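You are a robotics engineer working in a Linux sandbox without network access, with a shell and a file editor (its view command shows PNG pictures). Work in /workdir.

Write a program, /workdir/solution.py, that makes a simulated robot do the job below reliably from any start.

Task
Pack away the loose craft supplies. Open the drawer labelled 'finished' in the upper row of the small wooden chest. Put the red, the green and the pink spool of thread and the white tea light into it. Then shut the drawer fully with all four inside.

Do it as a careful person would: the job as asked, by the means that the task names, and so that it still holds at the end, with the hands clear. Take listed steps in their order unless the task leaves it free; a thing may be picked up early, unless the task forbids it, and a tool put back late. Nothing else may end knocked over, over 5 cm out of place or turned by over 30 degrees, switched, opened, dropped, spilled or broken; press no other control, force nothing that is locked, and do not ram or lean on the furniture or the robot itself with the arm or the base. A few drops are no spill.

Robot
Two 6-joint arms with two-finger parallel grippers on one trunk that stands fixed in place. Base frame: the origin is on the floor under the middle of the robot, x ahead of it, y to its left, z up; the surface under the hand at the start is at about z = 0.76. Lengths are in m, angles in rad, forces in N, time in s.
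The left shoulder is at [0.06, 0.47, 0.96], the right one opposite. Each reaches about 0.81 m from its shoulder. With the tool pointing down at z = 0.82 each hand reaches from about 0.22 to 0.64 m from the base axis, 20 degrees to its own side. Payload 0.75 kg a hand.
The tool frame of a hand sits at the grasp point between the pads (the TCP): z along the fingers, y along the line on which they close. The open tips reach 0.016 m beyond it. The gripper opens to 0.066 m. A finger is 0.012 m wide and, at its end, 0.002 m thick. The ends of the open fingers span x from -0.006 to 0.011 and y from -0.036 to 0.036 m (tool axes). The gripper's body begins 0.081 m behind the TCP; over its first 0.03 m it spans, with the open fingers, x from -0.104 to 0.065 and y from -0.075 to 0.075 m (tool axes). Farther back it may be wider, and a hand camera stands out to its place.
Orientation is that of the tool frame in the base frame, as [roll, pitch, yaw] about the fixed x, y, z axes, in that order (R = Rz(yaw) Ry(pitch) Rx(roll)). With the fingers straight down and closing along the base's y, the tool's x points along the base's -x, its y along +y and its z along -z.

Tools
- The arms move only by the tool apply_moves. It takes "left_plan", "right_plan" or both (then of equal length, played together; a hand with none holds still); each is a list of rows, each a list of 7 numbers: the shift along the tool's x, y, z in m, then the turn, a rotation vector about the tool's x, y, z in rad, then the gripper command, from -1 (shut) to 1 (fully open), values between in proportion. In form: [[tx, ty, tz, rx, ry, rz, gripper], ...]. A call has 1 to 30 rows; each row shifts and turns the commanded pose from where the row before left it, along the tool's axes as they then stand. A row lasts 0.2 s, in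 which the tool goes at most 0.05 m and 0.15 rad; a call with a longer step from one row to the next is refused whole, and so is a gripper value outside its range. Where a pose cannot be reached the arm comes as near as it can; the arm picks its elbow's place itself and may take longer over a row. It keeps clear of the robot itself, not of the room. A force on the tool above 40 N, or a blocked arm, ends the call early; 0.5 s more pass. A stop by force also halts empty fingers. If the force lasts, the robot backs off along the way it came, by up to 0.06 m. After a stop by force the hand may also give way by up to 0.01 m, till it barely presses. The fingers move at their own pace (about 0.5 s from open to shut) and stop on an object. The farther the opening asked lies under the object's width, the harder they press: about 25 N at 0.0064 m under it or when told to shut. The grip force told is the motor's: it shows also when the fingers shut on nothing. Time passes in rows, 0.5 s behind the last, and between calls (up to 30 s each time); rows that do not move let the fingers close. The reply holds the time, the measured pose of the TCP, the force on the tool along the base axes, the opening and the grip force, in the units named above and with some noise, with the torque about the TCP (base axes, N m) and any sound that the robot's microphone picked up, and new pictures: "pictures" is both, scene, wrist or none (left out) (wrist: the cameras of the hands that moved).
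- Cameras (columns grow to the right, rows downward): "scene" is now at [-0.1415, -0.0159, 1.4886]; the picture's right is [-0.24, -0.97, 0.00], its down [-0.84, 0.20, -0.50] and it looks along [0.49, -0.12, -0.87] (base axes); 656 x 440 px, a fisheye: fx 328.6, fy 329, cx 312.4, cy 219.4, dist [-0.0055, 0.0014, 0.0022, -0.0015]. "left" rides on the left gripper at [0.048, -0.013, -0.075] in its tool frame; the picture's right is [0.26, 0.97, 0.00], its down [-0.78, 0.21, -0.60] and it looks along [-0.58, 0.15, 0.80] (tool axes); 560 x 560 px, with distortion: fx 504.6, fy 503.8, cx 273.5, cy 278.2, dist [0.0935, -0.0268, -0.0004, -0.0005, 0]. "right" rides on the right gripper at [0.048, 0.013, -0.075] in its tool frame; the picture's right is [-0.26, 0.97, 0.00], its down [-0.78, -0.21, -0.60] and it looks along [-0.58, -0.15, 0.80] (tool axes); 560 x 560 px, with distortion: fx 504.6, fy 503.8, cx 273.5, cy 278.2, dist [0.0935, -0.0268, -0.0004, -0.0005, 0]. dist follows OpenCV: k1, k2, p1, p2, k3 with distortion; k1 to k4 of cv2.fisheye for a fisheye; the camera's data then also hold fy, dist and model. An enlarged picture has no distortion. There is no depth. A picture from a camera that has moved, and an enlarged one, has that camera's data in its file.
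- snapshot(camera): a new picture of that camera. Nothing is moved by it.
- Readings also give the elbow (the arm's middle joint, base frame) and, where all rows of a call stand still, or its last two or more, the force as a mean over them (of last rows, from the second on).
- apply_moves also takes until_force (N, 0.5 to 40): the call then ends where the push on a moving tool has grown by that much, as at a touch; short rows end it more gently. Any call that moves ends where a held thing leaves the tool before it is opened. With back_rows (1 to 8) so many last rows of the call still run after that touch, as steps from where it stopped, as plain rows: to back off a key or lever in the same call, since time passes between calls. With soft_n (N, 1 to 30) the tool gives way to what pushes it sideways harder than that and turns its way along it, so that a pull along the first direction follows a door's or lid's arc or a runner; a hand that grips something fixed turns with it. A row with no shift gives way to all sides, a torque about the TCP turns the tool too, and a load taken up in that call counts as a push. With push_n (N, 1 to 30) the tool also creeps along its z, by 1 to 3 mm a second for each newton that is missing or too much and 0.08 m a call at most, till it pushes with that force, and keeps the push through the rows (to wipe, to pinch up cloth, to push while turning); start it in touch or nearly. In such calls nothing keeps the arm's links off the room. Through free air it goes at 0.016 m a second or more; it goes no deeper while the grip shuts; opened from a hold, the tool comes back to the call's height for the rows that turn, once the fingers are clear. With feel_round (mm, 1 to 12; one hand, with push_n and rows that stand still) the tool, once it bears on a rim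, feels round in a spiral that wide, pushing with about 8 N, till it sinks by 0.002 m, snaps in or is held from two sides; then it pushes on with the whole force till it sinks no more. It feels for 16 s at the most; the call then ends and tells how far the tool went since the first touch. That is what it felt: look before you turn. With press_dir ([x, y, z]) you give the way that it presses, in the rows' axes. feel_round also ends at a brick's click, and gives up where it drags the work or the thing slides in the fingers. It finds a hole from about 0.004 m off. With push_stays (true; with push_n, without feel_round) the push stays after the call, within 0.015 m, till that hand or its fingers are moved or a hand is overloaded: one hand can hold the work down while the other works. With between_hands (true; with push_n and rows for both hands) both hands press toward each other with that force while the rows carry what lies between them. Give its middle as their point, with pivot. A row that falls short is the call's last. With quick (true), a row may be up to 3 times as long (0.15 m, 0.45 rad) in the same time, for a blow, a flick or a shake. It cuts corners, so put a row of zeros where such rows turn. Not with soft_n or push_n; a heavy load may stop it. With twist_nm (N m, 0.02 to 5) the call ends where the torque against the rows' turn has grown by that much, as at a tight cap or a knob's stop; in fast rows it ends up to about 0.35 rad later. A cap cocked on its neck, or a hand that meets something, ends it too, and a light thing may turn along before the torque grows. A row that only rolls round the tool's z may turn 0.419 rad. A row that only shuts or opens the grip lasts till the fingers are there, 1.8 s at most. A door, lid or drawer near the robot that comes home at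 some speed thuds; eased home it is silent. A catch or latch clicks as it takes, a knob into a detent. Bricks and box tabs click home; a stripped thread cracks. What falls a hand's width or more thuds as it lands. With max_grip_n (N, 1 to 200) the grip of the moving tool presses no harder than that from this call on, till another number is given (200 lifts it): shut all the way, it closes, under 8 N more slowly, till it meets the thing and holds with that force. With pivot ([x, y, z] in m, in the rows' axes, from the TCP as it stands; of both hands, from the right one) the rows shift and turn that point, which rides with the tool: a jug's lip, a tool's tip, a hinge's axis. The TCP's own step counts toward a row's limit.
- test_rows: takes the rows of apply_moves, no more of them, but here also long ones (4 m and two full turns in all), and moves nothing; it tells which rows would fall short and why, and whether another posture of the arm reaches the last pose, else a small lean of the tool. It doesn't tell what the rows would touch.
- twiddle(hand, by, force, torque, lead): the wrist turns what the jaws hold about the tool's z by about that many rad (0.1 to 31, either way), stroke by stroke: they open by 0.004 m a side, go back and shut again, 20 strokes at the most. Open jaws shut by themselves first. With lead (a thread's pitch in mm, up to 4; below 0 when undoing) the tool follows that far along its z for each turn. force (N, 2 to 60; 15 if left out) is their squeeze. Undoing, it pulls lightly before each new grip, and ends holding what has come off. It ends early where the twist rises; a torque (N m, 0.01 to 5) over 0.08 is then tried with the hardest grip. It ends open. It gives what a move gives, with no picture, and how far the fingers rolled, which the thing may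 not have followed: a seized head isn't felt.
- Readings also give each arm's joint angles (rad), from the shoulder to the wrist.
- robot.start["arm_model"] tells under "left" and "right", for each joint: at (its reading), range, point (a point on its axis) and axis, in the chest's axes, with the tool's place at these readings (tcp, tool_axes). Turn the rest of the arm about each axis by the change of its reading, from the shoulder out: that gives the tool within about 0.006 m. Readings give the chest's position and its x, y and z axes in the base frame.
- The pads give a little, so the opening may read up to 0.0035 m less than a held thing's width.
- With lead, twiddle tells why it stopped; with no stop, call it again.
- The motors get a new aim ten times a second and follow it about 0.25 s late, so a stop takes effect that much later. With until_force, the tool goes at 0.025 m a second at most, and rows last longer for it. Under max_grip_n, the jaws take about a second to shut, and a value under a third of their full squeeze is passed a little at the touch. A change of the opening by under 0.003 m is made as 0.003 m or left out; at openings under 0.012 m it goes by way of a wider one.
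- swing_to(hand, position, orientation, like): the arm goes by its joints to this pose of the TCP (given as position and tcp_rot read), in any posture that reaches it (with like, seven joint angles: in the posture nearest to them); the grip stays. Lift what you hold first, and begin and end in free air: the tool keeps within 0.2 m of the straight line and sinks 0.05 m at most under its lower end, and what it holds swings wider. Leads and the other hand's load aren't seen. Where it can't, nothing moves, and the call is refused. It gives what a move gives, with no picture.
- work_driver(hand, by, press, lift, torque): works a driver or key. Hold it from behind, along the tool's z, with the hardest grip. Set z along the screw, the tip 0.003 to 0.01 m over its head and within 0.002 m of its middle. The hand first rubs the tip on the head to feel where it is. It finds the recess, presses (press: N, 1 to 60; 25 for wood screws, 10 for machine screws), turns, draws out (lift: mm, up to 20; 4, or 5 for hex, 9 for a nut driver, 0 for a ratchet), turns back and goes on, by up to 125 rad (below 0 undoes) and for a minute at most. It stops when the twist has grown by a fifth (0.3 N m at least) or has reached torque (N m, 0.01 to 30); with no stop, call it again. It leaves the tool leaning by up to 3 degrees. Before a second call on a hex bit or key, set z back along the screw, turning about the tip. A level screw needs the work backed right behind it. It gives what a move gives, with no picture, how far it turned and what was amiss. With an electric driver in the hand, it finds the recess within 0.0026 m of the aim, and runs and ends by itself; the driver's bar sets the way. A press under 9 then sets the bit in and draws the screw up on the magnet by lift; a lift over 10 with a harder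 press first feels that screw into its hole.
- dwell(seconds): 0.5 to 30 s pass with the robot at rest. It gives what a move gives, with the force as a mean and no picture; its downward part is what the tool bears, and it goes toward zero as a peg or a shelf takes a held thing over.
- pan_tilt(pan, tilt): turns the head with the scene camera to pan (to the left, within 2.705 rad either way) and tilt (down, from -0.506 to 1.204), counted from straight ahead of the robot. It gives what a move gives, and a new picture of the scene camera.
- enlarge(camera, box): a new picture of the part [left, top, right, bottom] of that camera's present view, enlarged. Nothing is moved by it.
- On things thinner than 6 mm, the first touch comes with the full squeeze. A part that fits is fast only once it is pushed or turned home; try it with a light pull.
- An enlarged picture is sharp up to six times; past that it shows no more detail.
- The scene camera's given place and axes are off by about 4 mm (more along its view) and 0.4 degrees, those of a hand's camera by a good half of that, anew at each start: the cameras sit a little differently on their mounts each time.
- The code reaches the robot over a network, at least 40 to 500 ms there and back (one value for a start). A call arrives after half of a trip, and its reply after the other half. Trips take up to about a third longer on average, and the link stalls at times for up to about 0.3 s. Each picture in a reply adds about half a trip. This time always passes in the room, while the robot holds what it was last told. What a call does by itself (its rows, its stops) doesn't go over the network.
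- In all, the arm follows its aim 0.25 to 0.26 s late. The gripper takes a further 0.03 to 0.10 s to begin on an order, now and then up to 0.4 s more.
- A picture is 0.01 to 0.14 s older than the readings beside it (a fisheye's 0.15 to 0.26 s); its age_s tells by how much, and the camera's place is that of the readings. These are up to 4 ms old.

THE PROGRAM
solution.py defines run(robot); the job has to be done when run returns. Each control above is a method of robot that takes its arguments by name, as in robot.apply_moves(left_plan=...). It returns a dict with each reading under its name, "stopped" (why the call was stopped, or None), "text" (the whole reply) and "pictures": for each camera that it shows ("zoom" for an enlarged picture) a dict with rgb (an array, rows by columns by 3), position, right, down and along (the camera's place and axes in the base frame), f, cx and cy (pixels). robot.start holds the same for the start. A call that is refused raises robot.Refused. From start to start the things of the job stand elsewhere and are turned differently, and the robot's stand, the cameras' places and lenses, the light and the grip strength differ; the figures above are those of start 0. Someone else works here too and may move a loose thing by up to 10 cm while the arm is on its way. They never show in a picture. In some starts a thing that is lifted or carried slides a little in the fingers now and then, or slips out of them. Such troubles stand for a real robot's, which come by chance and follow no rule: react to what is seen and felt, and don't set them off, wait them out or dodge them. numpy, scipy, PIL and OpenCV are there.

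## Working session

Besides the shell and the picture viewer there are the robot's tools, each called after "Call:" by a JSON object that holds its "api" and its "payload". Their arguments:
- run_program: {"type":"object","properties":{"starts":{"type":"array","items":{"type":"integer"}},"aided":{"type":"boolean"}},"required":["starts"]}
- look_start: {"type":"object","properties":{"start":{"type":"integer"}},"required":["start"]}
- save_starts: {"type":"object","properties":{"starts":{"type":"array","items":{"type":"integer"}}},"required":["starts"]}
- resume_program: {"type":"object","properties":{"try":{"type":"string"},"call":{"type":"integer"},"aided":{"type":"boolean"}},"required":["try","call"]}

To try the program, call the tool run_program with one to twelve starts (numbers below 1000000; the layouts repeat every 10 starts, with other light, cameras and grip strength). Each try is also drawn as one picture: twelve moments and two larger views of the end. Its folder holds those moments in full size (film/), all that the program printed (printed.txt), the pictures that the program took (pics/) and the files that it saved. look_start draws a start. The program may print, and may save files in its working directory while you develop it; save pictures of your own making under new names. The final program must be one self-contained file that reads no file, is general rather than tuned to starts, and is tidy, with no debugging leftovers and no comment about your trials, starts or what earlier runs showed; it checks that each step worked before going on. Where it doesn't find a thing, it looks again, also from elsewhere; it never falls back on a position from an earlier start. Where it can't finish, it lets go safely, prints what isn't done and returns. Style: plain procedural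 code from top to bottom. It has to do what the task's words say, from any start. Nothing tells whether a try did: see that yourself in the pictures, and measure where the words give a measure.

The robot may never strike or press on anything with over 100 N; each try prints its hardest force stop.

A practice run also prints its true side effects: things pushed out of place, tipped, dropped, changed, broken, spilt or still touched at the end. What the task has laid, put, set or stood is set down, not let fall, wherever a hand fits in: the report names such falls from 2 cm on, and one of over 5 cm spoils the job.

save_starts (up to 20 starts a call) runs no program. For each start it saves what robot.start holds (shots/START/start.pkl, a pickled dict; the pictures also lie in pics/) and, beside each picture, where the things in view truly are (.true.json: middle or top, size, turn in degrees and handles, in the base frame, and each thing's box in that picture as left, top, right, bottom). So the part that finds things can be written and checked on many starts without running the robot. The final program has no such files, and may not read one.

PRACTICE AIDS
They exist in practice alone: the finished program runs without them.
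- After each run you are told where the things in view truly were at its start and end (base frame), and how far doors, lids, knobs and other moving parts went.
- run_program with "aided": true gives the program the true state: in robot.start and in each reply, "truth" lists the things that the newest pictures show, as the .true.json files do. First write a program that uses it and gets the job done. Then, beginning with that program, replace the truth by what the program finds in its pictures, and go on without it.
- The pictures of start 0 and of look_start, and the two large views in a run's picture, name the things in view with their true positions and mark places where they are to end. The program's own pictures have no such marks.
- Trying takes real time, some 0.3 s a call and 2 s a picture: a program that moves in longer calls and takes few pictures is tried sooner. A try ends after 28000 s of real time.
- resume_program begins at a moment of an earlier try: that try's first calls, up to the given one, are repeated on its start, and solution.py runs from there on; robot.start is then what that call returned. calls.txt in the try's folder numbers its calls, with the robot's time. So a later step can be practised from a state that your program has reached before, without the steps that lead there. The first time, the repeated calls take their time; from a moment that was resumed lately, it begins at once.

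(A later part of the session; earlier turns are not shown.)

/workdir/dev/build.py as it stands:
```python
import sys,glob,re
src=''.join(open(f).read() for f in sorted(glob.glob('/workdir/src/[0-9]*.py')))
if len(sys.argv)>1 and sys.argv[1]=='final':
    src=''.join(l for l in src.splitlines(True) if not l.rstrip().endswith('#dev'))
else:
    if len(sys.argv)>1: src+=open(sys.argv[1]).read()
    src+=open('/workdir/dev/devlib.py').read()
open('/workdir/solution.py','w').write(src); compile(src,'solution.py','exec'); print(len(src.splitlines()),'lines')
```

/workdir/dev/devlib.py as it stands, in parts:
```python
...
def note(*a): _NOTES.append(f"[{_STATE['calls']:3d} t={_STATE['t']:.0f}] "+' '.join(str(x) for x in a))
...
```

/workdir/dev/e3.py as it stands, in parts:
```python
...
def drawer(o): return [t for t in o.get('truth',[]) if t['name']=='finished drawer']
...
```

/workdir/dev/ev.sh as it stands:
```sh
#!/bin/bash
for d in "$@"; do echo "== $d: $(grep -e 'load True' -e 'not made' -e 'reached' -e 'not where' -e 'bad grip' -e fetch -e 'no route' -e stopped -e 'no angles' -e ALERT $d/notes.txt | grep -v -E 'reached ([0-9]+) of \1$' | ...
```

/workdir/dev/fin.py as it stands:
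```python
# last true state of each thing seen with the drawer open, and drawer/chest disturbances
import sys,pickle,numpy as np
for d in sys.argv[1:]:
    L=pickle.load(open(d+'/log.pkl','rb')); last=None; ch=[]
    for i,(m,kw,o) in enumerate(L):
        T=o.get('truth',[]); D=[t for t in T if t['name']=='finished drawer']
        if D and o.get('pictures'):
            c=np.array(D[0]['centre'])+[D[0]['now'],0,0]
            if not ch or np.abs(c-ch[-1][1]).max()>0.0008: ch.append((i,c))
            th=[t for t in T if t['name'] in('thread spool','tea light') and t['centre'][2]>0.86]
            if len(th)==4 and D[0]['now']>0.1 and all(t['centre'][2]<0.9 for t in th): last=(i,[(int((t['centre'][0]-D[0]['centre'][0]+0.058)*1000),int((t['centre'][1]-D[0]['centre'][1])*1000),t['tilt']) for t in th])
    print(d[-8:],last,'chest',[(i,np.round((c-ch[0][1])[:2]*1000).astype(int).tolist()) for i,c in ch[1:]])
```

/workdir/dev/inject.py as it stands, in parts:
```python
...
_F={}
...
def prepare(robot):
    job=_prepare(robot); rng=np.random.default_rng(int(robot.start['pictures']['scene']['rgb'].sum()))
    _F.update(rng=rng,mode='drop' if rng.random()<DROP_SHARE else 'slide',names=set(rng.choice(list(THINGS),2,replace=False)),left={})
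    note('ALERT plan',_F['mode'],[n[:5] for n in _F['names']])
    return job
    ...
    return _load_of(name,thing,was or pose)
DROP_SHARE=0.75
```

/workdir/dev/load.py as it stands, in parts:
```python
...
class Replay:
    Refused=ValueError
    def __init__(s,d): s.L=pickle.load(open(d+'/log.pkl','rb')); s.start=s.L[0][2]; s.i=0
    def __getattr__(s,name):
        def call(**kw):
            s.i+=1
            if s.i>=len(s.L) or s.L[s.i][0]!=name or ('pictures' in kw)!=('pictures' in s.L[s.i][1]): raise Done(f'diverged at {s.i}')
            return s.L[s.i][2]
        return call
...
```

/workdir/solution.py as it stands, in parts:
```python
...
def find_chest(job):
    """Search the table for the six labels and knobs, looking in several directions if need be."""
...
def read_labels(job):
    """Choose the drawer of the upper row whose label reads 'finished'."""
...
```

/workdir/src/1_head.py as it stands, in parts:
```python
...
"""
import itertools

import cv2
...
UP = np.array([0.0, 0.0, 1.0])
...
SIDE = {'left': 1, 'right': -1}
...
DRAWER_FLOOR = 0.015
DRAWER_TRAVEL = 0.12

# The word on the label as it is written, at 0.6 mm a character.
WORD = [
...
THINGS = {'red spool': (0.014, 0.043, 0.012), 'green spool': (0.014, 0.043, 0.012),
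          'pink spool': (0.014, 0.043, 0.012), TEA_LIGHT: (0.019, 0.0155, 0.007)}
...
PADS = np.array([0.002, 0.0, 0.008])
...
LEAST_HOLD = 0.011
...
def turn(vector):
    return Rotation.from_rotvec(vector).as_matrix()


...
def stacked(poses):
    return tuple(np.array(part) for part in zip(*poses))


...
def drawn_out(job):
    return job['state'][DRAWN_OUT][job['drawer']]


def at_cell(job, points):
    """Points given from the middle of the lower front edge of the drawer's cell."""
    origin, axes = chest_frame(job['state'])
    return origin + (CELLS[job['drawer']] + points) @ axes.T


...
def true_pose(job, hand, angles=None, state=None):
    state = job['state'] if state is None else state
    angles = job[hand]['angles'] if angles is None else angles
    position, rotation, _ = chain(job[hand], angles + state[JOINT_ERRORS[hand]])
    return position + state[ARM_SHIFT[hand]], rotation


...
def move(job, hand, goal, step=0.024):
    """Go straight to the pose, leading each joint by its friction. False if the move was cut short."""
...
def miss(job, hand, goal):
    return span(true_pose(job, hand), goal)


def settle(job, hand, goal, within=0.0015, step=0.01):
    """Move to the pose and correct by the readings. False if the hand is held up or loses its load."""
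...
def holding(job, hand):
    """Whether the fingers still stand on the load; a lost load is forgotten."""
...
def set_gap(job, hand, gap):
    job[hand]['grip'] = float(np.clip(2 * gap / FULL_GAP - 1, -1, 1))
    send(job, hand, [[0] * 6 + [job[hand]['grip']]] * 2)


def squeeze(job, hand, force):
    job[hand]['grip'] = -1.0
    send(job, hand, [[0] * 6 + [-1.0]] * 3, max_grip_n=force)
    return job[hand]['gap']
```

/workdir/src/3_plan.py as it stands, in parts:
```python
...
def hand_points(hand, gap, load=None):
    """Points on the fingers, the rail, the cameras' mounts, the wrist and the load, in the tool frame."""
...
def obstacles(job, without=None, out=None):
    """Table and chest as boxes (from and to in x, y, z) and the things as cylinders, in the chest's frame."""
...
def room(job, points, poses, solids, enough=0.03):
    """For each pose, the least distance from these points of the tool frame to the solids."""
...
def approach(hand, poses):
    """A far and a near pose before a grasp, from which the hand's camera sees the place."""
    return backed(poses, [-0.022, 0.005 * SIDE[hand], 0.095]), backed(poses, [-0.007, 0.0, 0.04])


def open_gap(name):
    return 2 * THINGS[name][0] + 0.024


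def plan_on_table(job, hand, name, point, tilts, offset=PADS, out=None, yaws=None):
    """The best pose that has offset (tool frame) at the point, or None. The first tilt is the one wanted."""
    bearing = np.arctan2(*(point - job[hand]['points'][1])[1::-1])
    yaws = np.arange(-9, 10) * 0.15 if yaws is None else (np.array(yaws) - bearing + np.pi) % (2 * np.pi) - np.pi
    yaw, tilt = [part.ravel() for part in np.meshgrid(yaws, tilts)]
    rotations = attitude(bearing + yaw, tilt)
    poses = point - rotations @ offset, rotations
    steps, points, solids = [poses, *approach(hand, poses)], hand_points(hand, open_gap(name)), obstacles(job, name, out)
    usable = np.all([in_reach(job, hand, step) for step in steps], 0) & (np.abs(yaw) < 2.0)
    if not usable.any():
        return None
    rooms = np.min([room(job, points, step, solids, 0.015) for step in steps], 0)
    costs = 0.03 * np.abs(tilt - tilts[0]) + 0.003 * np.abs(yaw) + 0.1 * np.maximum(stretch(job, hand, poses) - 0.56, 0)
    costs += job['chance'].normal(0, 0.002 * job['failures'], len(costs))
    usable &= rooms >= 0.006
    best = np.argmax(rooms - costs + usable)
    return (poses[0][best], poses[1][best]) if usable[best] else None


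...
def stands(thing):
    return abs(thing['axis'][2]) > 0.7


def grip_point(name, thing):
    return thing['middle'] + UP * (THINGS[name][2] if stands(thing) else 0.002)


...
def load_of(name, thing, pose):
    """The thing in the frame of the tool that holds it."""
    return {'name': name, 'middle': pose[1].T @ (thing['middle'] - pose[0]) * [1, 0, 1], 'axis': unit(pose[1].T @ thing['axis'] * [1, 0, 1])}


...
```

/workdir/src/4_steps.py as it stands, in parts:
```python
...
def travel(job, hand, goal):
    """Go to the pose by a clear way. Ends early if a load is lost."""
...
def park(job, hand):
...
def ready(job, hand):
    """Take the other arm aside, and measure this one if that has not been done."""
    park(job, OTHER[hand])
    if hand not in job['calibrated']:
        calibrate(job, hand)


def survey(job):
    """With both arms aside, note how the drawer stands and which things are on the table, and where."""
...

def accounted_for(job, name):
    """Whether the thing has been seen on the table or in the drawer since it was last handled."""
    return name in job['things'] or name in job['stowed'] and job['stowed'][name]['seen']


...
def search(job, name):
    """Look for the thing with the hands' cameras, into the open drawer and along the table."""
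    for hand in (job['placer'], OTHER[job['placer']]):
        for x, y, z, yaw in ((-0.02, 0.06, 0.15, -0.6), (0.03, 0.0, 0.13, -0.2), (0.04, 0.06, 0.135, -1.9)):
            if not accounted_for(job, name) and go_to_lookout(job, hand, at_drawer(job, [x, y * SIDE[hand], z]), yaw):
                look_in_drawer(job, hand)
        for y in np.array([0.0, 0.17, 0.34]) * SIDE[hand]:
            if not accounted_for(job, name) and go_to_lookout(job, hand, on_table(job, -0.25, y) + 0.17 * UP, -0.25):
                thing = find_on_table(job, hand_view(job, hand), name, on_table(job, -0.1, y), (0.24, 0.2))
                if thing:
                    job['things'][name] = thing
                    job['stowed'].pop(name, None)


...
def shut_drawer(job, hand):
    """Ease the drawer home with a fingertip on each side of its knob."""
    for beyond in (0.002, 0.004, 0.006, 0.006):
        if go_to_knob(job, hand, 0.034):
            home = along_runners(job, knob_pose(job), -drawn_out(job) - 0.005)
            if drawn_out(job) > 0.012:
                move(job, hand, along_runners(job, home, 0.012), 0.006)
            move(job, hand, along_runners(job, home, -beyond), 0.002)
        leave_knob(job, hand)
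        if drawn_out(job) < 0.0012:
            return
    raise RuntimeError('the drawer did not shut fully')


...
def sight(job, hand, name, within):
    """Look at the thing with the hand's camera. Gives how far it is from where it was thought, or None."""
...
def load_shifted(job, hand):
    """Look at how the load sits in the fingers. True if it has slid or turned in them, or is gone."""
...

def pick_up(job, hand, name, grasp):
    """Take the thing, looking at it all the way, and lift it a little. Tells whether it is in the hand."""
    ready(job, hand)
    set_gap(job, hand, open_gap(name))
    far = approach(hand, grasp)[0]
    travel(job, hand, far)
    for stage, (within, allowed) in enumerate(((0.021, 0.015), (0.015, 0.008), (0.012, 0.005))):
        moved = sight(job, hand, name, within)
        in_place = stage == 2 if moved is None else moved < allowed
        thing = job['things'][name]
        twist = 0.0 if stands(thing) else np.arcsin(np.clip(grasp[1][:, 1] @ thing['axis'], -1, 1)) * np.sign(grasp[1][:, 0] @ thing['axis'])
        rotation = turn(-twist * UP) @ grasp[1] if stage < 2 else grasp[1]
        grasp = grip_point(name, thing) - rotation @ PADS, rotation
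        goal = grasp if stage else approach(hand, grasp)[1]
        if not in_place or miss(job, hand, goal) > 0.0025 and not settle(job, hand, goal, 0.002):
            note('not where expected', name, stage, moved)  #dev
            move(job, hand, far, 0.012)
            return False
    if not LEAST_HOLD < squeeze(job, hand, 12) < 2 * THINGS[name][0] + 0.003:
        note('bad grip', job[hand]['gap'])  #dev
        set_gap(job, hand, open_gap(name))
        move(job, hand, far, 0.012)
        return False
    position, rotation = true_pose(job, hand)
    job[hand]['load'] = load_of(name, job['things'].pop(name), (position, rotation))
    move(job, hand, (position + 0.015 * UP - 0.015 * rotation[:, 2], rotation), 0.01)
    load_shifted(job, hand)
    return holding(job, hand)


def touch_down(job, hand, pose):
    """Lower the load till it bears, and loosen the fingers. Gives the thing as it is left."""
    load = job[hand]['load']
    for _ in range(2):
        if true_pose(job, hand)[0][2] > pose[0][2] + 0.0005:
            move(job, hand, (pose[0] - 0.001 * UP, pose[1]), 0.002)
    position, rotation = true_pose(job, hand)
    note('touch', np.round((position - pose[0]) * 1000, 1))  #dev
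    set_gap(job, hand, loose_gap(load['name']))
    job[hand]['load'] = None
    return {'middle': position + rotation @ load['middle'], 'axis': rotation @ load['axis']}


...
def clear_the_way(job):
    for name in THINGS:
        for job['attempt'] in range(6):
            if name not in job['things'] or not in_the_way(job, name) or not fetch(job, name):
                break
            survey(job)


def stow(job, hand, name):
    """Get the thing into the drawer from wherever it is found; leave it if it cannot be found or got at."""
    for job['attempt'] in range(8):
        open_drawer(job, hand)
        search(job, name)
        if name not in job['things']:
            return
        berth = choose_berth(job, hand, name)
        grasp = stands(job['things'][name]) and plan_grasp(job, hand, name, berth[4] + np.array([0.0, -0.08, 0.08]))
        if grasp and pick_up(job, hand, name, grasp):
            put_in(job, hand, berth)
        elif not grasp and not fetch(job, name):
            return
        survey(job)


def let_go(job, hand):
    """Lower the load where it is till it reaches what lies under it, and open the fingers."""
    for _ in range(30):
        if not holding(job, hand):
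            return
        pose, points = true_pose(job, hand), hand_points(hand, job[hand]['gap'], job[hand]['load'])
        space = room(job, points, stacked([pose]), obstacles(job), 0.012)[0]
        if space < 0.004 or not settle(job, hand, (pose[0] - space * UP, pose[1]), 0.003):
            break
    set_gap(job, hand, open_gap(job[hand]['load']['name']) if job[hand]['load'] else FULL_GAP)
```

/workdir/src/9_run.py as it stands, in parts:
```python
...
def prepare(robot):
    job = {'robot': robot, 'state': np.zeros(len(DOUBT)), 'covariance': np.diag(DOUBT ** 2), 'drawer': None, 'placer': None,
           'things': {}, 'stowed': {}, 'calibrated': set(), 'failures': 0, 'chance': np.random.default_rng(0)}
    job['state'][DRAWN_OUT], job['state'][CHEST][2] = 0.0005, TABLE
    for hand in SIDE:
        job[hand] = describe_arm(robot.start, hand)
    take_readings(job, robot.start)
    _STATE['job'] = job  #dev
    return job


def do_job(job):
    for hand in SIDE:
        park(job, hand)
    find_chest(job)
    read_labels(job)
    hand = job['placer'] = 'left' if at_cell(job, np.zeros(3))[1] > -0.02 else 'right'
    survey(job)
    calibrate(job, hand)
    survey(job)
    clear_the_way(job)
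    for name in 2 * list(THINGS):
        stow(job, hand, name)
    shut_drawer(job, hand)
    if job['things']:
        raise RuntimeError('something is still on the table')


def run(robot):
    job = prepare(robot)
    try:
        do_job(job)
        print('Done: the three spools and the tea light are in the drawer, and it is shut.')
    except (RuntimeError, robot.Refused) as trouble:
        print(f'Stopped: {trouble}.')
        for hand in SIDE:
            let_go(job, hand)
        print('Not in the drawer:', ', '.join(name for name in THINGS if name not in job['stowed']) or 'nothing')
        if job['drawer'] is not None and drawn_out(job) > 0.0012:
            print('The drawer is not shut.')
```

```bash
cd /workdir; python3 - <<'E'
def sub(f,a,b):
    s=open(f).read(); assert s.count(a)==1,(f,a,s.count(a)); open(f,'w').write(s.replace(a,b))
def between(f,a,b,new):
    s=open(f).read(); i=s.index(a); j=s.index(b,i) if b else len(s); open(f,'w').write(s[:i]+new+s[j:])
F='src/4_steps.py'
sub('src/3_plan.py',"job['failures']","job['misses']")
between(F,'def pick_up(job, hand, name, grasp):','def touch_down','''def close_in(job, hand, name, grasp):
    """Bring the open fingers round the thing, looking at it all the way. False if it is not where it was."""
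    for stage, (within, allowed) in enumerate(((0.021, 0.015), (0.015, 0.008), (0.012, 0.005))):
        moved = sight(job, hand, name, within)
        in_place = stage == 2 if moved is None else moved < allowed
        thing, rotation = job['things'][name], grasp[1]
        if stage < 2 and not stands(thing):
            back, across, _ = thing['axis'] @ rotation
            rotation = turn(-np.arcsin(np.clip(across, -1, 1)) * np.sign(back) * UP) @ rotation
        grasp = grip_point(name, thing) - rotation @ PADS, rotation
        goal = grasp if stage else approach(hand, grasp)[1]
        if not in_place or miss(job, hand, goal) > 0.0025 and not settle(job, hand, goal, 0.002):
            note('not where expected', name, stage, moved)  #dev
            return False
    return True


def pick_up(job, hand, name, grasp):
    """Take the thing and lift it a little. Tells whether it is in the hand."""
    ready(job, hand)
    set_gap(job, hand, open_gap(name))
    far = approach(hand, grasp)[0]
    travel(job, hand, far)
    if not (close_in(job, hand, name, grasp) and LEAST_HOLD < squeeze(job, hand, 12) < 2 * THINGS[name][0] + 0.003):
        note('bad grip', job[hand]['gap']) if job[hand]['grip'] == -1 else 0  #dev
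        set_gap(job, hand, open_gap(name))
        move(job, hand, far, 0.012)
        job['misses'] += 1
        return False
    position, rotation = true_pose(job, hand)
    job[hand]['load'], job['misses'] = load_of(name, job['things'].pop(name), (position, rotation)), 0
    move(job, hand, (position + 0.015 * UP - 0.015 * rotation[:, 2], rotation), 0.01)
    load_shifted(job, hand)
    return holding(job, hand)


''')
sub(F,'''def accounted_for(job, name):
    """Whether the thing has been seen on the table or in the drawer since it was last handled."""
    return name in job['things'] or name in job['stowed'] and job['stowed'][name]['seen']
''','''def seen_in_drawer(job, name):
    return name in job['stowed'] and job['stowed'][name]['seen']


def missing(job, name):
    return name not in job['things'] and not seen_in_drawer(job, name)
''')
s=open(F).read().replace("not accounted_for(job, name)","missing(job, name)"); open(F,'w').write(s)
sub(F,"for job['attempt'] in range(6):","for _ in range(6):")
sub(F,"""    for job['attempt'] in range(8):
        open_drawer""","""    for _ in range(8):
        if seen_in_drawer(job, name):
            return
        open_drawer""")
between(F,'def let_go(job, hand):',None,'''def let_go(job, hand):
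    """Lower any load where it is till it reaches what lies under it, loosen the fingers and take the arm aside."""
    arm = job[hand]
    for _ in range(30):
        if not holding(job, hand):
            break
        pose, name = true_pose(job, hand), arm['load']['name']
        space = room(job, hand_points(hand, arm['gap'], arm['load']), stacked([pose]), obstacles(job), 0.015)[0]
        if space < 0.008 or not settle(job, hand, (pose[0] - (space - 0.005) * UP, pose[1]), 0.003) and holding(job, hand):
            job['things'][name] = touch_down(job, hand, true_pose(job, hand))
    set_gap(job, hand, arm['gap'] + 0.006)
    arm['load'] = None
    park(job, hand)
''')
sub('src/1_head.py',"import itertools\n","import contextlib\nimport itertools\n")
sub('src/1_head.py',"DRAWER_TRAVEL = 0.12\n","DRAWER_TRAVEL = 0.12\nDRAWER_SHUT = 0.0012\n")
sub(F,"if drawn_out(job) < 0.0012:","if drawn_out(job) < DRAWER_SHUT:")
R='src/9_run.py'
sub(R,"'failures': 0","'misses': 0")
between(R,'def do_job(job):',None,'''def do_job(job):
    """Do whatever is still to be done, from looking round to shutting the drawer."""
    for hand in SIDE:
        park(job, hand)
    if job['drawer'] is None:
        find_chest(job)
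        read_labels(job)
        job['placer'] = 'left' if at_cell(job, np.zeros(3))[1] > -0.02 else 'right'
    survey(job)
    ready(job, job['placer'])
    survey(job)
    clear_the_way(job)
    for name in 2 * list(THINGS):
        stow(job, job['placer'], name)
    shut_drawer(job, job['placer'])


def run(robot):
    job, troubles = prepare(robot), (RuntimeError, ValueError, robot.Refused)
    for _ in range(3):
        try:
            do_job(job)
            if len(job['stowed']) == len(THINGS):
                print('Done: the three spools and the tea light are in the drawer, and it is shut.')
                return
        except troubles as trouble:
            print(f'Trouble: {trouble}.')
            for hand in SIDE:
                with contextlib.suppress(*troubles):
                    let_go(job, hand)
    print('Not finished. Not in the drawer:', ', '.join(name for name in THINGS if name not in job['stowed']) or 'nothing')
    if job['drawer'] is not None and drawn_out(job) >= DRAWER_SHUT:
        print('The drawer is not shut.')
''')
E
python3 dev/build.py; python3 -m pyflakes solution.py 2>&1 | head -5; sed -i 's/    Refused=ValueError/    Refused=KeyError/' dev/load.py; grep -n "def let_go" -A16 src/4_steps.py
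```

```text
1501 lines
python3.13: No module named pyflakes
392:def let_go(job, hand):
393-    """Lower any load where it is till it reaches what lies under it, loosen the fingers and take the arm aside."""
394-    arm = job[hand]
395-    for _ in range(30):
396-        if not holding(job, hand):
397-            break
398-        pose, name = true_pose(job, hand), arm['load']['name']
399-        space = room(job, hand_points(hand, arm['gap'], arm['load']), stacked([pose]), obstacles(job), 0.015)[0]
400-        if space < 0.008 or not settle(job, hand, (pose[0] - (space - 0.005) * UP, pose[1]), 0.003) and holding(job, hand):
401-            job['things'][name] = touch_down(job, hand, true_pose(job, hand))
402-    set_gap(job, hand, arm['gap'] + 0.006)
403-    arm['load'] = None
404-    park(job, hand)
```

```bash
cd /workdir; python3 - <<'E'
s=open('dev/inject.py').read()
s=s.replace("mode='drop' if rng.random()<DROP_SHARE else 'slide'","mode=str(rng.choice(MODES))").replace("DROP_SHARE=0.75\n","")
s+='''_clear=clear_the_way
def clear_the_way(job):
    if _F['mode']=='odd' and not _F.get('skipped'):
        _F['skipped']=True; note('ALERT skip clearing'); return
    return _clear(job)
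_survey=survey
def survey(job):
    if _F['mode']=='odd' and at_cell(job,np.zeros(3))[1]<0.03 and job['placer']=='left': job['placer']='right'; note('ALERT mirror')
    return _survey(job)
_go_down=go_down
def go_down(job,hand,way):
    if _F['mode']=='raise' and job[hand]['load']['name'] in _F['names']:
        _F['names'].discard(job[hand]['load']['name']); note('ALERT raise in go_down'); raise RuntimeError('test')
    return _go_down(job,hand,way)
import os as _o
MODES=%s
'''
open('dev/inject.py','w').write(s)
s=open('dev/build.py').read()
s=s.replace("src+=open(sys.argv[1]).read()","src+=open(sys.argv[1]).read().replace('MODES=%s','MODES=%r'%sys.argv[2:])")
open('dev/build.py','w').write(s)
E
python3 dev/build.py dev/inject.py odd; grep -n "^MODES" solution.py
```

```text
1550 lines
1503:MODES=['odd']
```

Call:
{"api": "run_program", "payload": {"starts": [320,329,327,323,326], "aided": true}}

```text
start 320: the program ran to its end; ended at 464 s after 276 calls; force stops 0; side effects: none; picture: runs/017_start320/film.png
truly, at the start (base frame, m): finished drawer middle [0.612, 0.006, 0.891], slid to 0.0005 (shut 0.0, open 0.12); thread spool middle [0.309, -0.06, 0.781], turned -96.0 degrees; thread spool middle [0.354, -0.112, 0.781], turned -109.0 degrees; thread spool middle [0.374, 0.179, 0.781], turned 6.0 degrees; tea light middle [0.457, 0.264, 0.772], turned -61.0 degrees
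truly, at the end (base frame, m): finished drawer middle [0.612, 0.006, 0.891], slid to -0.0 (shut 0.0, open 0.12); tea light middle [0.609, 0.011, 0.884], turned -154.0 degrees; rings drawer middle [0.61, 0.262, 0.891], slid to 0.0015 (shut 0.0, open 0.12)
truly, parts that move: finished drawer slides from 0 (shut) to 120 (open) mm: 0.5 at the start, -0 to 120 on the way, -0 at the end; rings drawer slides from 0 (shut) to 120 (open) mm: 1.4 at the start, 1.4 to 1.5 on the way, 1.5 at the end; magnets drawer slides from 0 (shut) to 120 (open) mm: 0.1 at the start, 0.1 to 0.1 on the way, 0.1 at the end; circles drawer slides from 0 (shut) to 120 (open) mm: 1 at the start, 1 to 1 on the way, 1 at the end; domes drawer slides from 0 (shut) to 120 (open) mm: 0 at the start, 0 to 0 on the way, 0 at the end; caps drawer slides from 0 (shut) to 120 (open) mm: 0.2 at the start, 0.2 to 0.2 on the way, 0.2 at the end
Done: the three spools and the tea light are in the drawer, and it is shut.

start 329: the program ran to its end; ended at 449 s after 265 calls; force stops 0; side effects: none; picture: runs/017_start329/film.png
truly, at the start (base frame, m): finished drawer middle [0.612, 0.006, 0.891], slid to 0.0005 (shut 0.0, open 0.12); thread spool middle [0.315, -0.08, 0.781], turned -91.0 degrees; thread spool middle [0.366, -0.266, 0.781], turned 40.0 degrees; thread spool middle [0.322, 0.24, 0.781], turned 158.0 degrees; tea light middle [0.356, 0.005, 0.772], turned 70.0 degrees
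truly, at the end (base frame, m): finished drawer middle [0.612, 0.006, 0.891], slid to -0.0 (shut 0.0, open 0.12); thread spool middle [0.641, 0.039, 0.893], turned 168.0 degrees; tea light middle [0.607, 0.011, 0.884], turned 11.0 degrees; rings drawer middle [0.61, 0.262, 0.891], slid to 0.0014 (shut 0.0, open 0.12)
truly, parts that move: finished drawer slides from 0 (shut) to 120 (open) mm: 0.5 at the start, -0 to 120 on the way, -0 at the end; rings drawer slides from 0 (shut) to 120 (open) mm: 1.4 at the start, 1.4 to 1.4 on the way, 1.4 at the end; magnets drawer slides from 0 (shut) to 120 (open) mm: 0.1 at the start, 0.1 to 0.2 on the way, 0.2 at the end; circles drawer slides from 0 (shut) to 120 (open) mm: 1 at the start, 1 to 1 on the way, 1 at the end; domes drawer slides from 0 (shut) to 120 (open) mm: 0 at the start, 0 to 0 on the way, 0 at the end; caps drawer slides from 0 (shut) to 120 (open) mm: 0.2 at the start, 0.2 to 0.2 on the way, 0.2 at the end
Done: the three spools and the tea light are in the drawer, and it is shut.

start 327: the program ran to its end; ended at 492 s after 291 calls; force stops 0; side effects: none; picture: runs/017_start327/film.png
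truly, at the start (base frame, m): finished drawer middle [0.612, 0.056, 0.891], slid to 0.0005 (shut 0.0, open 0.12); thread spool middle [0.368, -0.184, 0.781], turned -145.0 degrees; thread spool middle [0.366, -0.005, 0.781], turned 149.0 degrees; thread spool middle [0.415, 0.344, 0.781], turned -60.0 degrees; tea light middle [0.457, 0.1, 0.772], turned -164.0 degrees; circles drawer middle [0.611, 0.184, 0.891], slid to 0.001 (shut 0.0, open 0.12)
truly, at the end (base frame, m): finished drawer middle [0.612, 0.057, 0.891], slid to -0.0 (shut 0.0, open 0.12); rings drawer middle [0.61, 0.313, 0.891], slid to 0.0014 (shut 0.0, open 0.12)
truly, parts that move: finished drawer slides from 0 (shut) to 120 (open) mm: 0.5 at the start, -0 to 120 on the way, -0 at the end; circles drawer slides from 0 (shut) to 120 (open) mm: 1 at the start, 1 to 1 on the way, 1 at the end; rings drawer slides from 0 (shut) to 120 (open) mm: 1.4 at the start, 1.4 to 1.4 on the way, 1.4 at the end; domes drawer slides from 0 (shut) to 120 (open) mm: 0 at the start, 0 to 0 on the way, 0 at the end; caps drawer slides from 0 (shut) to 120 (open) mm: 0.2 at the start, 0.2 to 0.2 on the way, 0.2 at the end; magnets drawer slides from 0 (shut) to 120 (open) mm: 0.1 at the start, 0.1 to 0.2 on the way, 0.2 at the end
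Done: the three spools and the tea light are in the drawer, and it is shut.

start 323: the program ran to its end; ended at 454 s after 263 calls; force stops 0; side effects: none; picture: runs/017_start323/film.png
truly, at the start (base frame, m): finished drawer middle [0.612, 0.056, 0.891], slid to 0.0005 (shut 0.0, open 0.12); thread spool middle [0.479, -0.083, 0.781], turned -2.0 degrees; thread spool middle [0.464, -0.006, 0.781], turned 64.0 degrees; thread spool middle [0.288, 0.278, 0.781], turned -18.0 degrees; tea light middle [0.355, 0.135, 0.772], turned -138.0 degrees
truly, at the end (base frame, m): finished drawer middle [0.612, 0.056, 0.891], slid to -0.0 (shut 0.0, open 0.12); thread spool middle [0.647, 0.066, 0.893], turned 89.0 degrees; rings drawer middle [0.61, 0.312, 0.891], slid to 0.0014 (shut 0.0, open 0.12)
truly, parts that move: finished drawer slides from 0 (shut) to 120 (open) mm: 0.5 at the start, -0 to 120 on the way, -0 at the end; rings drawer slides from 0 (shut) to 120 (open) mm: 1.4 at the start, 1.4 to 1.4 on the way, 1.4 at the end; circles drawer slides from 0 (shut) to 120 (open) mm: 1 at the start, 1 to 1 on the way, 1 at the end; domes drawer slides from 0 (shut) to 120 (open) mm: 0 at the start, 0 to 0 on the way, 0 at the end; caps drawer slides from 0 (shut) to 120 (open) mm: 0.2 at the start, 0.2 to 0.2 on the way, 0.2 at the end; magnets drawer slides from 0 (shut) to 120 (open) mm: 0.1 at the start, 0.1 to 0.1 on the way, 0.1 at the end
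Done: the three spools and the tea light are in the drawer, and it is shut.

start 326: the program ran to its end; ended at 346 s after 234 calls; force stops 0; side effects: none; picture: runs/017_start326/film.png
truly, at the start (base frame, m): finished drawer middle [0.612, 0.106, 0.891], slid to 0.0005 (shut 0.0, open 0.12); thread spool middle [0.387, -0.121, 0.781], turned -133.0 degrees; thread spool middle [0.358, 0.094, 0.781], turned 15.0 degrees; thread spool middle [0.449, 0.416, 0.781], turned 76.0 degrees; tea light middle [0.496, 0.262, 0.772], turned -65.0 degrees; circles drawer middle [0.611, 0.234, 0.891], slid to 0.001 (shut 0.0, open 0.12)
truly, at the end (base frame, m): finished drawer middle [0.612, 0.106, 0.891], slid to -0.0 (shut 0.0, open 0.12); thread spool middle [0.635, 0.076, 0.893], turned 36.0 degrees; rings drawer middle [0.61, 0.362, 0.891], slid to 0.0014 (shut 0.0, open 0.12); circles drawer middle [0.611, 0.234, 0.891], slid to 0.001 (shut 0.0, open 0.12)
truly, parts that move: finished drawer slides from 0 (shut) to 120 (open) mm: 0.5 at the start, -0 to 120 on the way, -0 at the end; circles drawer slides from 0 (shut) to 120 (open) mm: 1 at the start, 1 to 1 on the way, 1 at the end; rings drawer slides from 0 (shut) to 120 (open) mm: 1.4 at the start, 1.4 to 1.4 on the way, 1.4 at the end; domes drawer slides from 0 (shut) to 120 (open) mm: 0 at the start, 0 to 0 on the way, 0 at the end; caps drawer slides from 0 (shut) to 120 (open) mm: 0.2 at the start, 0.2 to 0.2 on the way, 0.2 at the end; magnets drawer slides from 0 (shut) to 120 (open) mm: 0.1 at the start, 0.1 to 0.1 on the way, 0.1 at the end
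Done: the three spools and the tea light are in the drawer, and it is shut.
```

```bash
cd /workdir; dev/ev.sh runs/017_* | cut -c1-600; python3 dev/fin.py runs/017_*; python3 dev/build.py dev/inject.py drop drop drop drop drop raise
```

```text
== runs/017_start320: 0:ALERT plan odd ['white', 'green'];7:ALERT mirror;21:ALERT skip clearing;89:not where expected green spool 1 None;137:fetch pink spool left [0.381 0.179 0.804];193:fetch white tea light left [0.459 0.264 0.785];
== runs/017_start323: 0:ALERT plan odd ['pink ', 'green'];21:ALERT skip clearing;48:fetch red spool right [ 0.477 -0.085  0.802];112:fetch green spool right [ 0.467 -0.012  0.801];127:load True [13.   0.  15.9] [-0.5 -1.7  1.5] swing -0.36 34 1.0 0.0252;
== runs/017_start326: 0:ALERT plan odd ['green', 'white'];21:ALERT skip clearing;154:fetch white tea light left [0.488 0.263 0.781];
== runs/017_start327: 0:ALERT plan odd ['white', 'red s'];21:ALERT skip clearing;190:fetch white tea light left [0.46  0.098 0.782];
== runs/017_start329: 0:ALERT plan odd ['red s', 'pink '];8:ALERT mirror;22:ALERT skip clearing;35:stopped stopped in row 16 (right hand): the held thing left the tool; th;51:not where expected red spool 1 None;147:fetch pink spool left [0.321 0.245 0.803];
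start320 (267, [(127, 2, 0), (94, -3, 0), (79, 30, 0), (55, 4, 0)]) chest []
start323 (254, [(127, -5, 0), (93, 9, 0), (79, -33, 0), (51, -1, 0)]) chest []
start326 (224, [(124, -4, 0), (92, 11, 0), (81, -31, 0), (49, -2, 0)]) chest []
start327 (282, [(125, -8, 0), (91, 4, 0), (79, -31, 0), (52, -1, 0)]) chest [(121, [-1, 0]), (232, [0, 1])]
start329 (254, [(124, 8, 0), (96, -3, 0), (87, 32, 0), (53, 4, 0)]) chest []
1550 lines
```

Call:
{"api": "run_program", "payload": {"starts": [300,302,304,306,314,331,337,338], "aided": true}}

```text
start 300: the program ran to its end; ended at 517 s after 275 calls; force stops 0; side effects: none; picture: runs/018_start300/film.png
truly, at the start (base frame, m): finished drawer middle [0.612, 0.006, 0.891], slid to 0.0005 (shut 0.0, open 0.12); thread spool middle [0.309, -0.06, 0.781], turned -96.0 degrees; thread spool middle [0.354, -0.112, 0.781], turned -109.0 degrees; thread spool middle [0.374, 0.179, 0.781], turned 6.0 degrees; tea light middle [0.457, 0.264, 0.772], turned -61.0 degrees
truly, at the end (base frame, m): finished drawer middle [0.612, 0.007, 0.891], slid to -0.0 (shut 0.0, open 0.12); rings drawer middle [0.61, 0.263, 0.891], slid to 0.0014 (shut 0.0, open 0.12)
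truly, parts that move: finished drawer slides from 0 (shut) to 120 (open) mm: 0.5 at the start, -0 to 120 on the way, -0 at the end; rings drawer slides from 0 (shut) to 120 (open) mm: 1.4 at the start, 1.4 to 1.4 on the way, 1.4 at the end; circles drawer slides from 0 (shut) to 120 (open) mm: 1 at the start, 1 to 1 on the way, 1 at the end; domes drawer slides from 0 (shut) to 120 (open) mm: 0 at the start, 0 to 0 on the way, 0 at the end; caps drawer slides from 0 (shut) to 120 (open) mm: 0.2 at the start, 0.2 to 0.2 on the way, 0.2 at the end; magnets drawer slides from 0 (shut) to 120 (open) mm: 0.1 at the start, 0.1 to 0.2 on the way, 0.2 at the end
The green spool slipped out of the fingers.
Trouble: the left hand found no clear way.
The pink spool slipped out of the fingers.
Done: the three spools and the tea light are in the drawer, and it is shut.

start 302: the program ran to its end; ended at 415 s after 233 calls; force stops 0; side effects: none; picture: runs/018_start302/film.png
truly, at the start (base frame, m): finished drawer middle [0.612, 0.056, 0.891], slid to 0.0005 (shut 0.0, open 0.12); thread spool middle [0.41, -0.063, 0.781], turned 70.0 degrees; thread spool middle [0.4, -0.123, 0.781], turned 76.0 degrees; thread spool middle [0.429, 0.23, 0.781], turned -131.0 degrees; tea light middle [0.389, 0.084, 0.772], turned -12.0 degrees; rings drawer middle [0.61, 0.312, 0.891], slid to 0.0014 (shut 0.0, open 0.12)
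truly, at the end (base frame, m): finished drawer middle [0.612, 0.056, 0.891], slid to -0.0 (shut 0.0, open 0.12); thread spool middle [0.659, 0.034, 0.886], turned -93.0 degrees; rings drawer middle [0.61, 0.312, 0.891], slid to 0.0014 (shut 0.0, open 0.12)
truly, parts that move: finished drawer slides from 0 (shut) to 120 (open) mm: 0.5 at the start, -0 to 120 on the way, -0 at the end; rings drawer slides from 0 (shut) to 120 (open) mm: 1.4 at the start, 1.4 to 1.4 on the way, 1.4 at the end; circles drawer slides from 0 (shut) to 120 (open) mm: 1 at the start, 1 to 1 on the way, 1 at the end; domes drawer slides from 0 (shut) to 120 (open) mm: 0 at the start, 0 to 0 on the way, 0 at the end; magnets drawer slides from 0 (shut) to 120 (open) mm: 0.1 at the start, 0.1 to 0.1 on the way, 0.1 at the end; caps drawer slides from 0 (shut) to 120 (open) mm: 0.2 at the start, 0.2 to 0.2 on the way, 0.2 at the end
The green spool slipped out of the fingers.
The white tea light slipped out of the fingers.
Done: the three spools and the tea light are in the drawer, and it is shut.

start 304: the program ran to its end; ended at 570 s after 289 calls; force stops 0; side effects: none; picture: runs/018_start304/film.png
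truly, at the start (base frame, m): finished drawer middle [0.612, 0.056, 0.891], slid to 0.0005 (shut 0.0, open 0.12); thread spool middle [0.415, 0.012, 0.781], turned 109.0 degrees; thread spool middle [0.337, -0.133, 0.781], turned -171.0 degrees; thread spool middle [0.391, 0.265, 0.781], turned -79.0 degrees; tea light middle [0.337, 0.243, 0.772], turned 170.0 degrees
truly, at the end (base frame, m): finished drawer middle [0.611, 0.057, 0.891], slid to -0.0 (shut 0.0, open 0.12); rings drawer middle [0.61, 0.313, 0.891], slid to 0.0014 (shut 0.0, open 0.12)
truly, parts that move: finished drawer slides from 0 (shut) to 120 (open) mm: 0.5 at the start, -0 to 120 on the way, -0 at the end; rings drawer slides from 0 (shut) to 120 (open) mm: 1.4 at the start, 1.4 to 1.4 on the way, 1.4 at the end; circles drawer slides from 0 (shut) to 120 (open) mm: 1 at the start, 1 to 1 on the way, 1 at the end; domes drawer slides from 0 (shut) to 120 (open) mm: 0 at the start, 0 to 0 on the way, 0 at the end; magnets drawer slides from 0 (shut) to 120 (open) mm: 0.1 at the start, 0.1 to 0.1 on the way, 0.1 at the end; caps drawer slides from 0 (shut) to 120 (open) mm: 0.2 at the start, 0.2 to 0.2 on the way, 0.2 at the end
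The pink spool slipped out of the fingers.
The white tea light slipped out of the fingers.
Done: the three spools and the tea light are in the drawer, and it is shut.

start 306: the program ran to its end; ended at 402 s after 224 calls; force stops 0; side effects: none; picture: runs/018_start306/film.png
truly, at the start (base frame, m): finished drawer middle [0.612, 0.106, 0.891], slid to 0.0005 (shut 0.0, open 0.12); thread spool middle [0.387, -0.121, 0.781], turned -133.0 degrees; thread spool middle [0.358, 0.094, 0.781], turned 15.0 degrees; thread spool middle [0.449, 0.416, 0.781], turned 76.0 degrees; tea light middle [0.496, 0.262, 0.772], turned -65.0 degrees; circles drawer middle [0.611, 0.234, 0.891], slid to 0.001 (shut 0.0, open 0.12)
truly, at the end (base frame, m): finished drawer middle [0.612, 0.106, 0.891], slid to -0.0 (shut 0.0, open 0.12); rings drawer middle [0.61, 0.362, 0.891], slid to 0.0015 (shut 0.0, open 0.12); circles drawer middle [0.611, 0.234, 0.891], slid to 0.001 (shut 0.0, open 0.12)
truly, parts that move: finished drawer slides from 0 (shut) to 120 (open) mm: 0.5 at the start, -0 to 120 on the way, -0 at the end; circles drawer slides from 0 (shut) to 120 (open) mm: 1 at the start, 1 to 1 on the way, 1 at the end; rings drawer slides from 0 (shut) to 120 (open) mm: 1.4 at the start, 1.4 to 1.5 on the way, 1.5 at the end; domes drawer slides from 0 (shut) to 120 (open) mm: 0 at the start, 0 to 0 on the way, 0 at the end; caps drawer slides from 0 (shut) to 120 (open) mm: 0.2 at the start, 0.2 to 0.2 on the way, 0.2 at the end; magnets drawer slides from 0 (shut) to 120 (open) mm: 0.1 at the start, 0.1 to 0.1 on the way, 0.1 at the end
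Trouble: test.
Trouble: test.
Done: the three spools and the tea light are in the drawer, and it is shut.

start 314: the program ran to its end; ended at 456 s after 259 calls; force stops 0; side effects: none; picture: runs/018_start314/film.png
truly, at the start (base frame, m): finished drawer middle [0.612, 0.056, 0.891], slid to 0.0005 (shut 0.0, open 0.12); thread spool middle [0.415, 0.012, 0.781], turned 109.0 degrees; thread spool middle [0.337, -0.133, 0.781], turned -171.0 degrees; thread spool middle [0.391, 0.265, 0.781], turned -79.0 degrees; tea light middle [0.337, 0.243, 0.772], turned 170.0 degrees; circles drawer middle [0.611, 0.184, 0.891], slid to 0.001 (shut 0.0, open 0.12)
truly, at the end (base frame, m): finished drawer middle [0.612, 0.056, 0.891], slid to -0.0 (shut 0.0, open 0.12); rings drawer middle [0.61, 0.312, 0.891], slid to 0.0014 (shut 0.0, open 0.12)
truly, parts that move: finished drawer slides from 0 (shut) to 120 (open) mm: 0.5 at the start, -0 to 120 on the way, -0 at the end; circles drawer slides from 0 (shut) to 120 (open) mm: 1 at the start, 1 to 1 on the way, 1 at the end; rings drawer slides from 0 (shut) to 120 (open) mm: 1.4 at the start, 1.4 to 1.4 on the way, 1.4 at the end; domes drawer slides from 0 (shut) to 120 (open) mm: 0 at the start, 0 to 0 on the way, 0 at the end; magnets drawer slides from 0 (shut) to 120 (open) mm: 0.1 at the start, 0.1 to 0.1 on the way, 0.1 at the end; caps drawer slides from 0 (shut) to 120 (open) mm: 0.2 at the start, 0.2 to 0.2 on the way, 0.2 at the end
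The green spool slipped out of the fingers.
Done: the three spools and the tea light are in the drawer, and it is shut.

start 331: the program ran to its end; ended at 496 s after 304 calls; force stops 0; side effects: none; picture: runs/018_start331/film.png
truly, at the start (base frame, m): finished drawer middle [0.612, 0.056, 0.891], slid to 0.0005 (shut 0.0, open 0.12); thread spool middle [0.472, -0.141, 0.781], turned 49.0 degrees; thread spool middle [0.453, -0.089, 0.781], turned -154.0 degrees; thread spool middle [0.507, 0.234, 0.781], turned 72.0 degrees; tea light middle [0.407, 0.075, 0.772], turned 35.0 degrees
truly, at the end (base frame, m): finished drawer middle [0.612, 0.056, 0.891], slid to -0.0 (shut 0.0, open 0.12); rings drawer middle [0.61, 0.312, 0.891], slid to 0.0014 (shut 0.0, open 0.12)
truly, parts that move: finished drawer slides from 0 (shut) to 120 (open) mm: 0.5 at the start, -0 to 120 on the way, -0 at the end; rings drawer slides from 0 (shut) to 120 (open) mm: 1.4 at the start, 1.4 to 1.4 on the way, 1.4 at the end; circles drawer slides from 0 (shut) to 120 (open) mm: 1 at the start, 1 to 1 on the way, 1 at the end; domes drawer slides from 0 (shut) to 120 (open) mm: 0 at the start, 0 to 0 on the way, 0 at the end; caps drawer slides from 0 (shut) to 120 (open) mm: 0.2 at the start, 0.2 to 0.2 on the way, 0.2 at the end; magnets drawer slides from 0 (shut) to 120 (open) mm: 0.1 at the start, 0.1 to 0.1 on the way, 0.1 at the end
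Trouble: test.
Trouble: test.
Done: the three spools and the tea light are in the drawer, and it is shut.

start 337: the program ran to its end; ended at 448 s after 267 calls; force stops 0; side effects: none; picture: runs/018_start337/film.png
truly, at the start (base frame, m): finished drawer middle [0.612, 0.056, 0.891], slid to 0.0005 (shut 0.0, open 0.12); thread spool middle [0.368, -0.184, 0.781], turned -145.0 degrees; thread spool middle [0.366, -0.005, 0.781], turned 149.0 degrees; thread spool middle [0.415, 0.344, 0.781], turned -60.0 degrees; tea light middle [0.457, 0.1, 0.772], turned -164.0 degrees
truly, at the end (base frame, m): finished drawer middle [0.612, 0.056, 0.891], slid to -0.0 (shut 0.0, open 0.12); thread spool middle [0.649, 0.062, 0.893], turned 171.0 degrees; thread spool middle [0.634, 0.028, 0.893], turned -94.0 degrees; rings drawer middle [0.61, 0.312, 0.891], slid to 0.0014 (shut 0.0, open 0.12)
truly, parts that move: finished drawer slides from 0 (shut) to 120 (open) mm: 0.5 at the start, -0 to 120 on the way, -0 at the end; rings drawer slides from 0 (shut) to 120 (open) mm: 1.4 at the start, 1.4 to 1.4 on the way, 1.4 at the end; circles drawer slides from 0 (shut) to 120 (open) mm: 1 at the start, 1 to 1 on the way, 1 at the end; domes drawer slides from 0 (shut) to 120 (open) mm: 0 at the start, 0 to 0 on the way, 0 at the end; caps drawer slides from 0 (shut) to 120 (open) mm: 0.2 at the start, 0.2 to 0.2 on the way, 0.2 at the end; magnets drawer slides from 0 (shut) to 120 (open) mm: 0.1 at the start, 0.1 to 0.1 on the way, 0.1 at the end
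The white tea light slipped out of the fingers.
The green spool slipped out of the fingers.
Done: the three spools and the tea light are in the drawer, and it is shut.

start 338: the program ran to its end; ended at 613 s after 271 calls; force stops 0; side effects: none; picture: runs/018_start338/film.png
truly, at the start (base frame, m): finished drawer middle [0.612, 0.056, 0.891], slid to 0.0005 (shut 0.0, open 0.12); thread spool middle [0.479, -0.176, 0.781], turned 81.0 degrees; thread spool middle [0.3, -0.235, 0.781], turned -117.0 degrees; thread spool middle [0.364, 0.372, 0.781], turned -110.0 degrees; tea light middle [0.425, 0.195, 0.772], turned -78.0 degrees
truly, at the end (base frame, m): finished drawer middle [0.612, 0.056, 0.891], slid to -0.0 (shut 0.0, open 0.12); rings drawer middle [0.61, 0.312, 0.891], slid to 0.0014 (shut 0.0, open 0.12)
truly, parts that move: finished drawer slides from 0 (shut) to 120 (open) mm: 0.5 at the start, -0 to 120 on the way, -0 at the end; rings drawer slides from 0 (shut) to 120 (open) mm: 1.4 at the start, 1.4 to 1.4 on the way, 1.4 at the end; circles drawer slides from 0 (shut) to 120 (open) mm: 1 at the start, 1 to 1 on the way, 1 at the end; domes drawer slides from 0 (shut) to 120 (open) mm: 0 at the start, 0 to 0 on the way, 0 at the end; caps drawer slides from 0 (shut) to 120 (open) mm: 0.2 at the start, 0.2 to 0.2 on the way, 0.2 at the end; magnets drawer slides from 0 (shut) to 120 (open) mm: 0.1 at the start, 0.1 to 0.1 on the way, 0.1 at the end
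Trouble: test.
Trouble: test.
Done: the three spools and the tea light are in the drawer, and it is shut.
```

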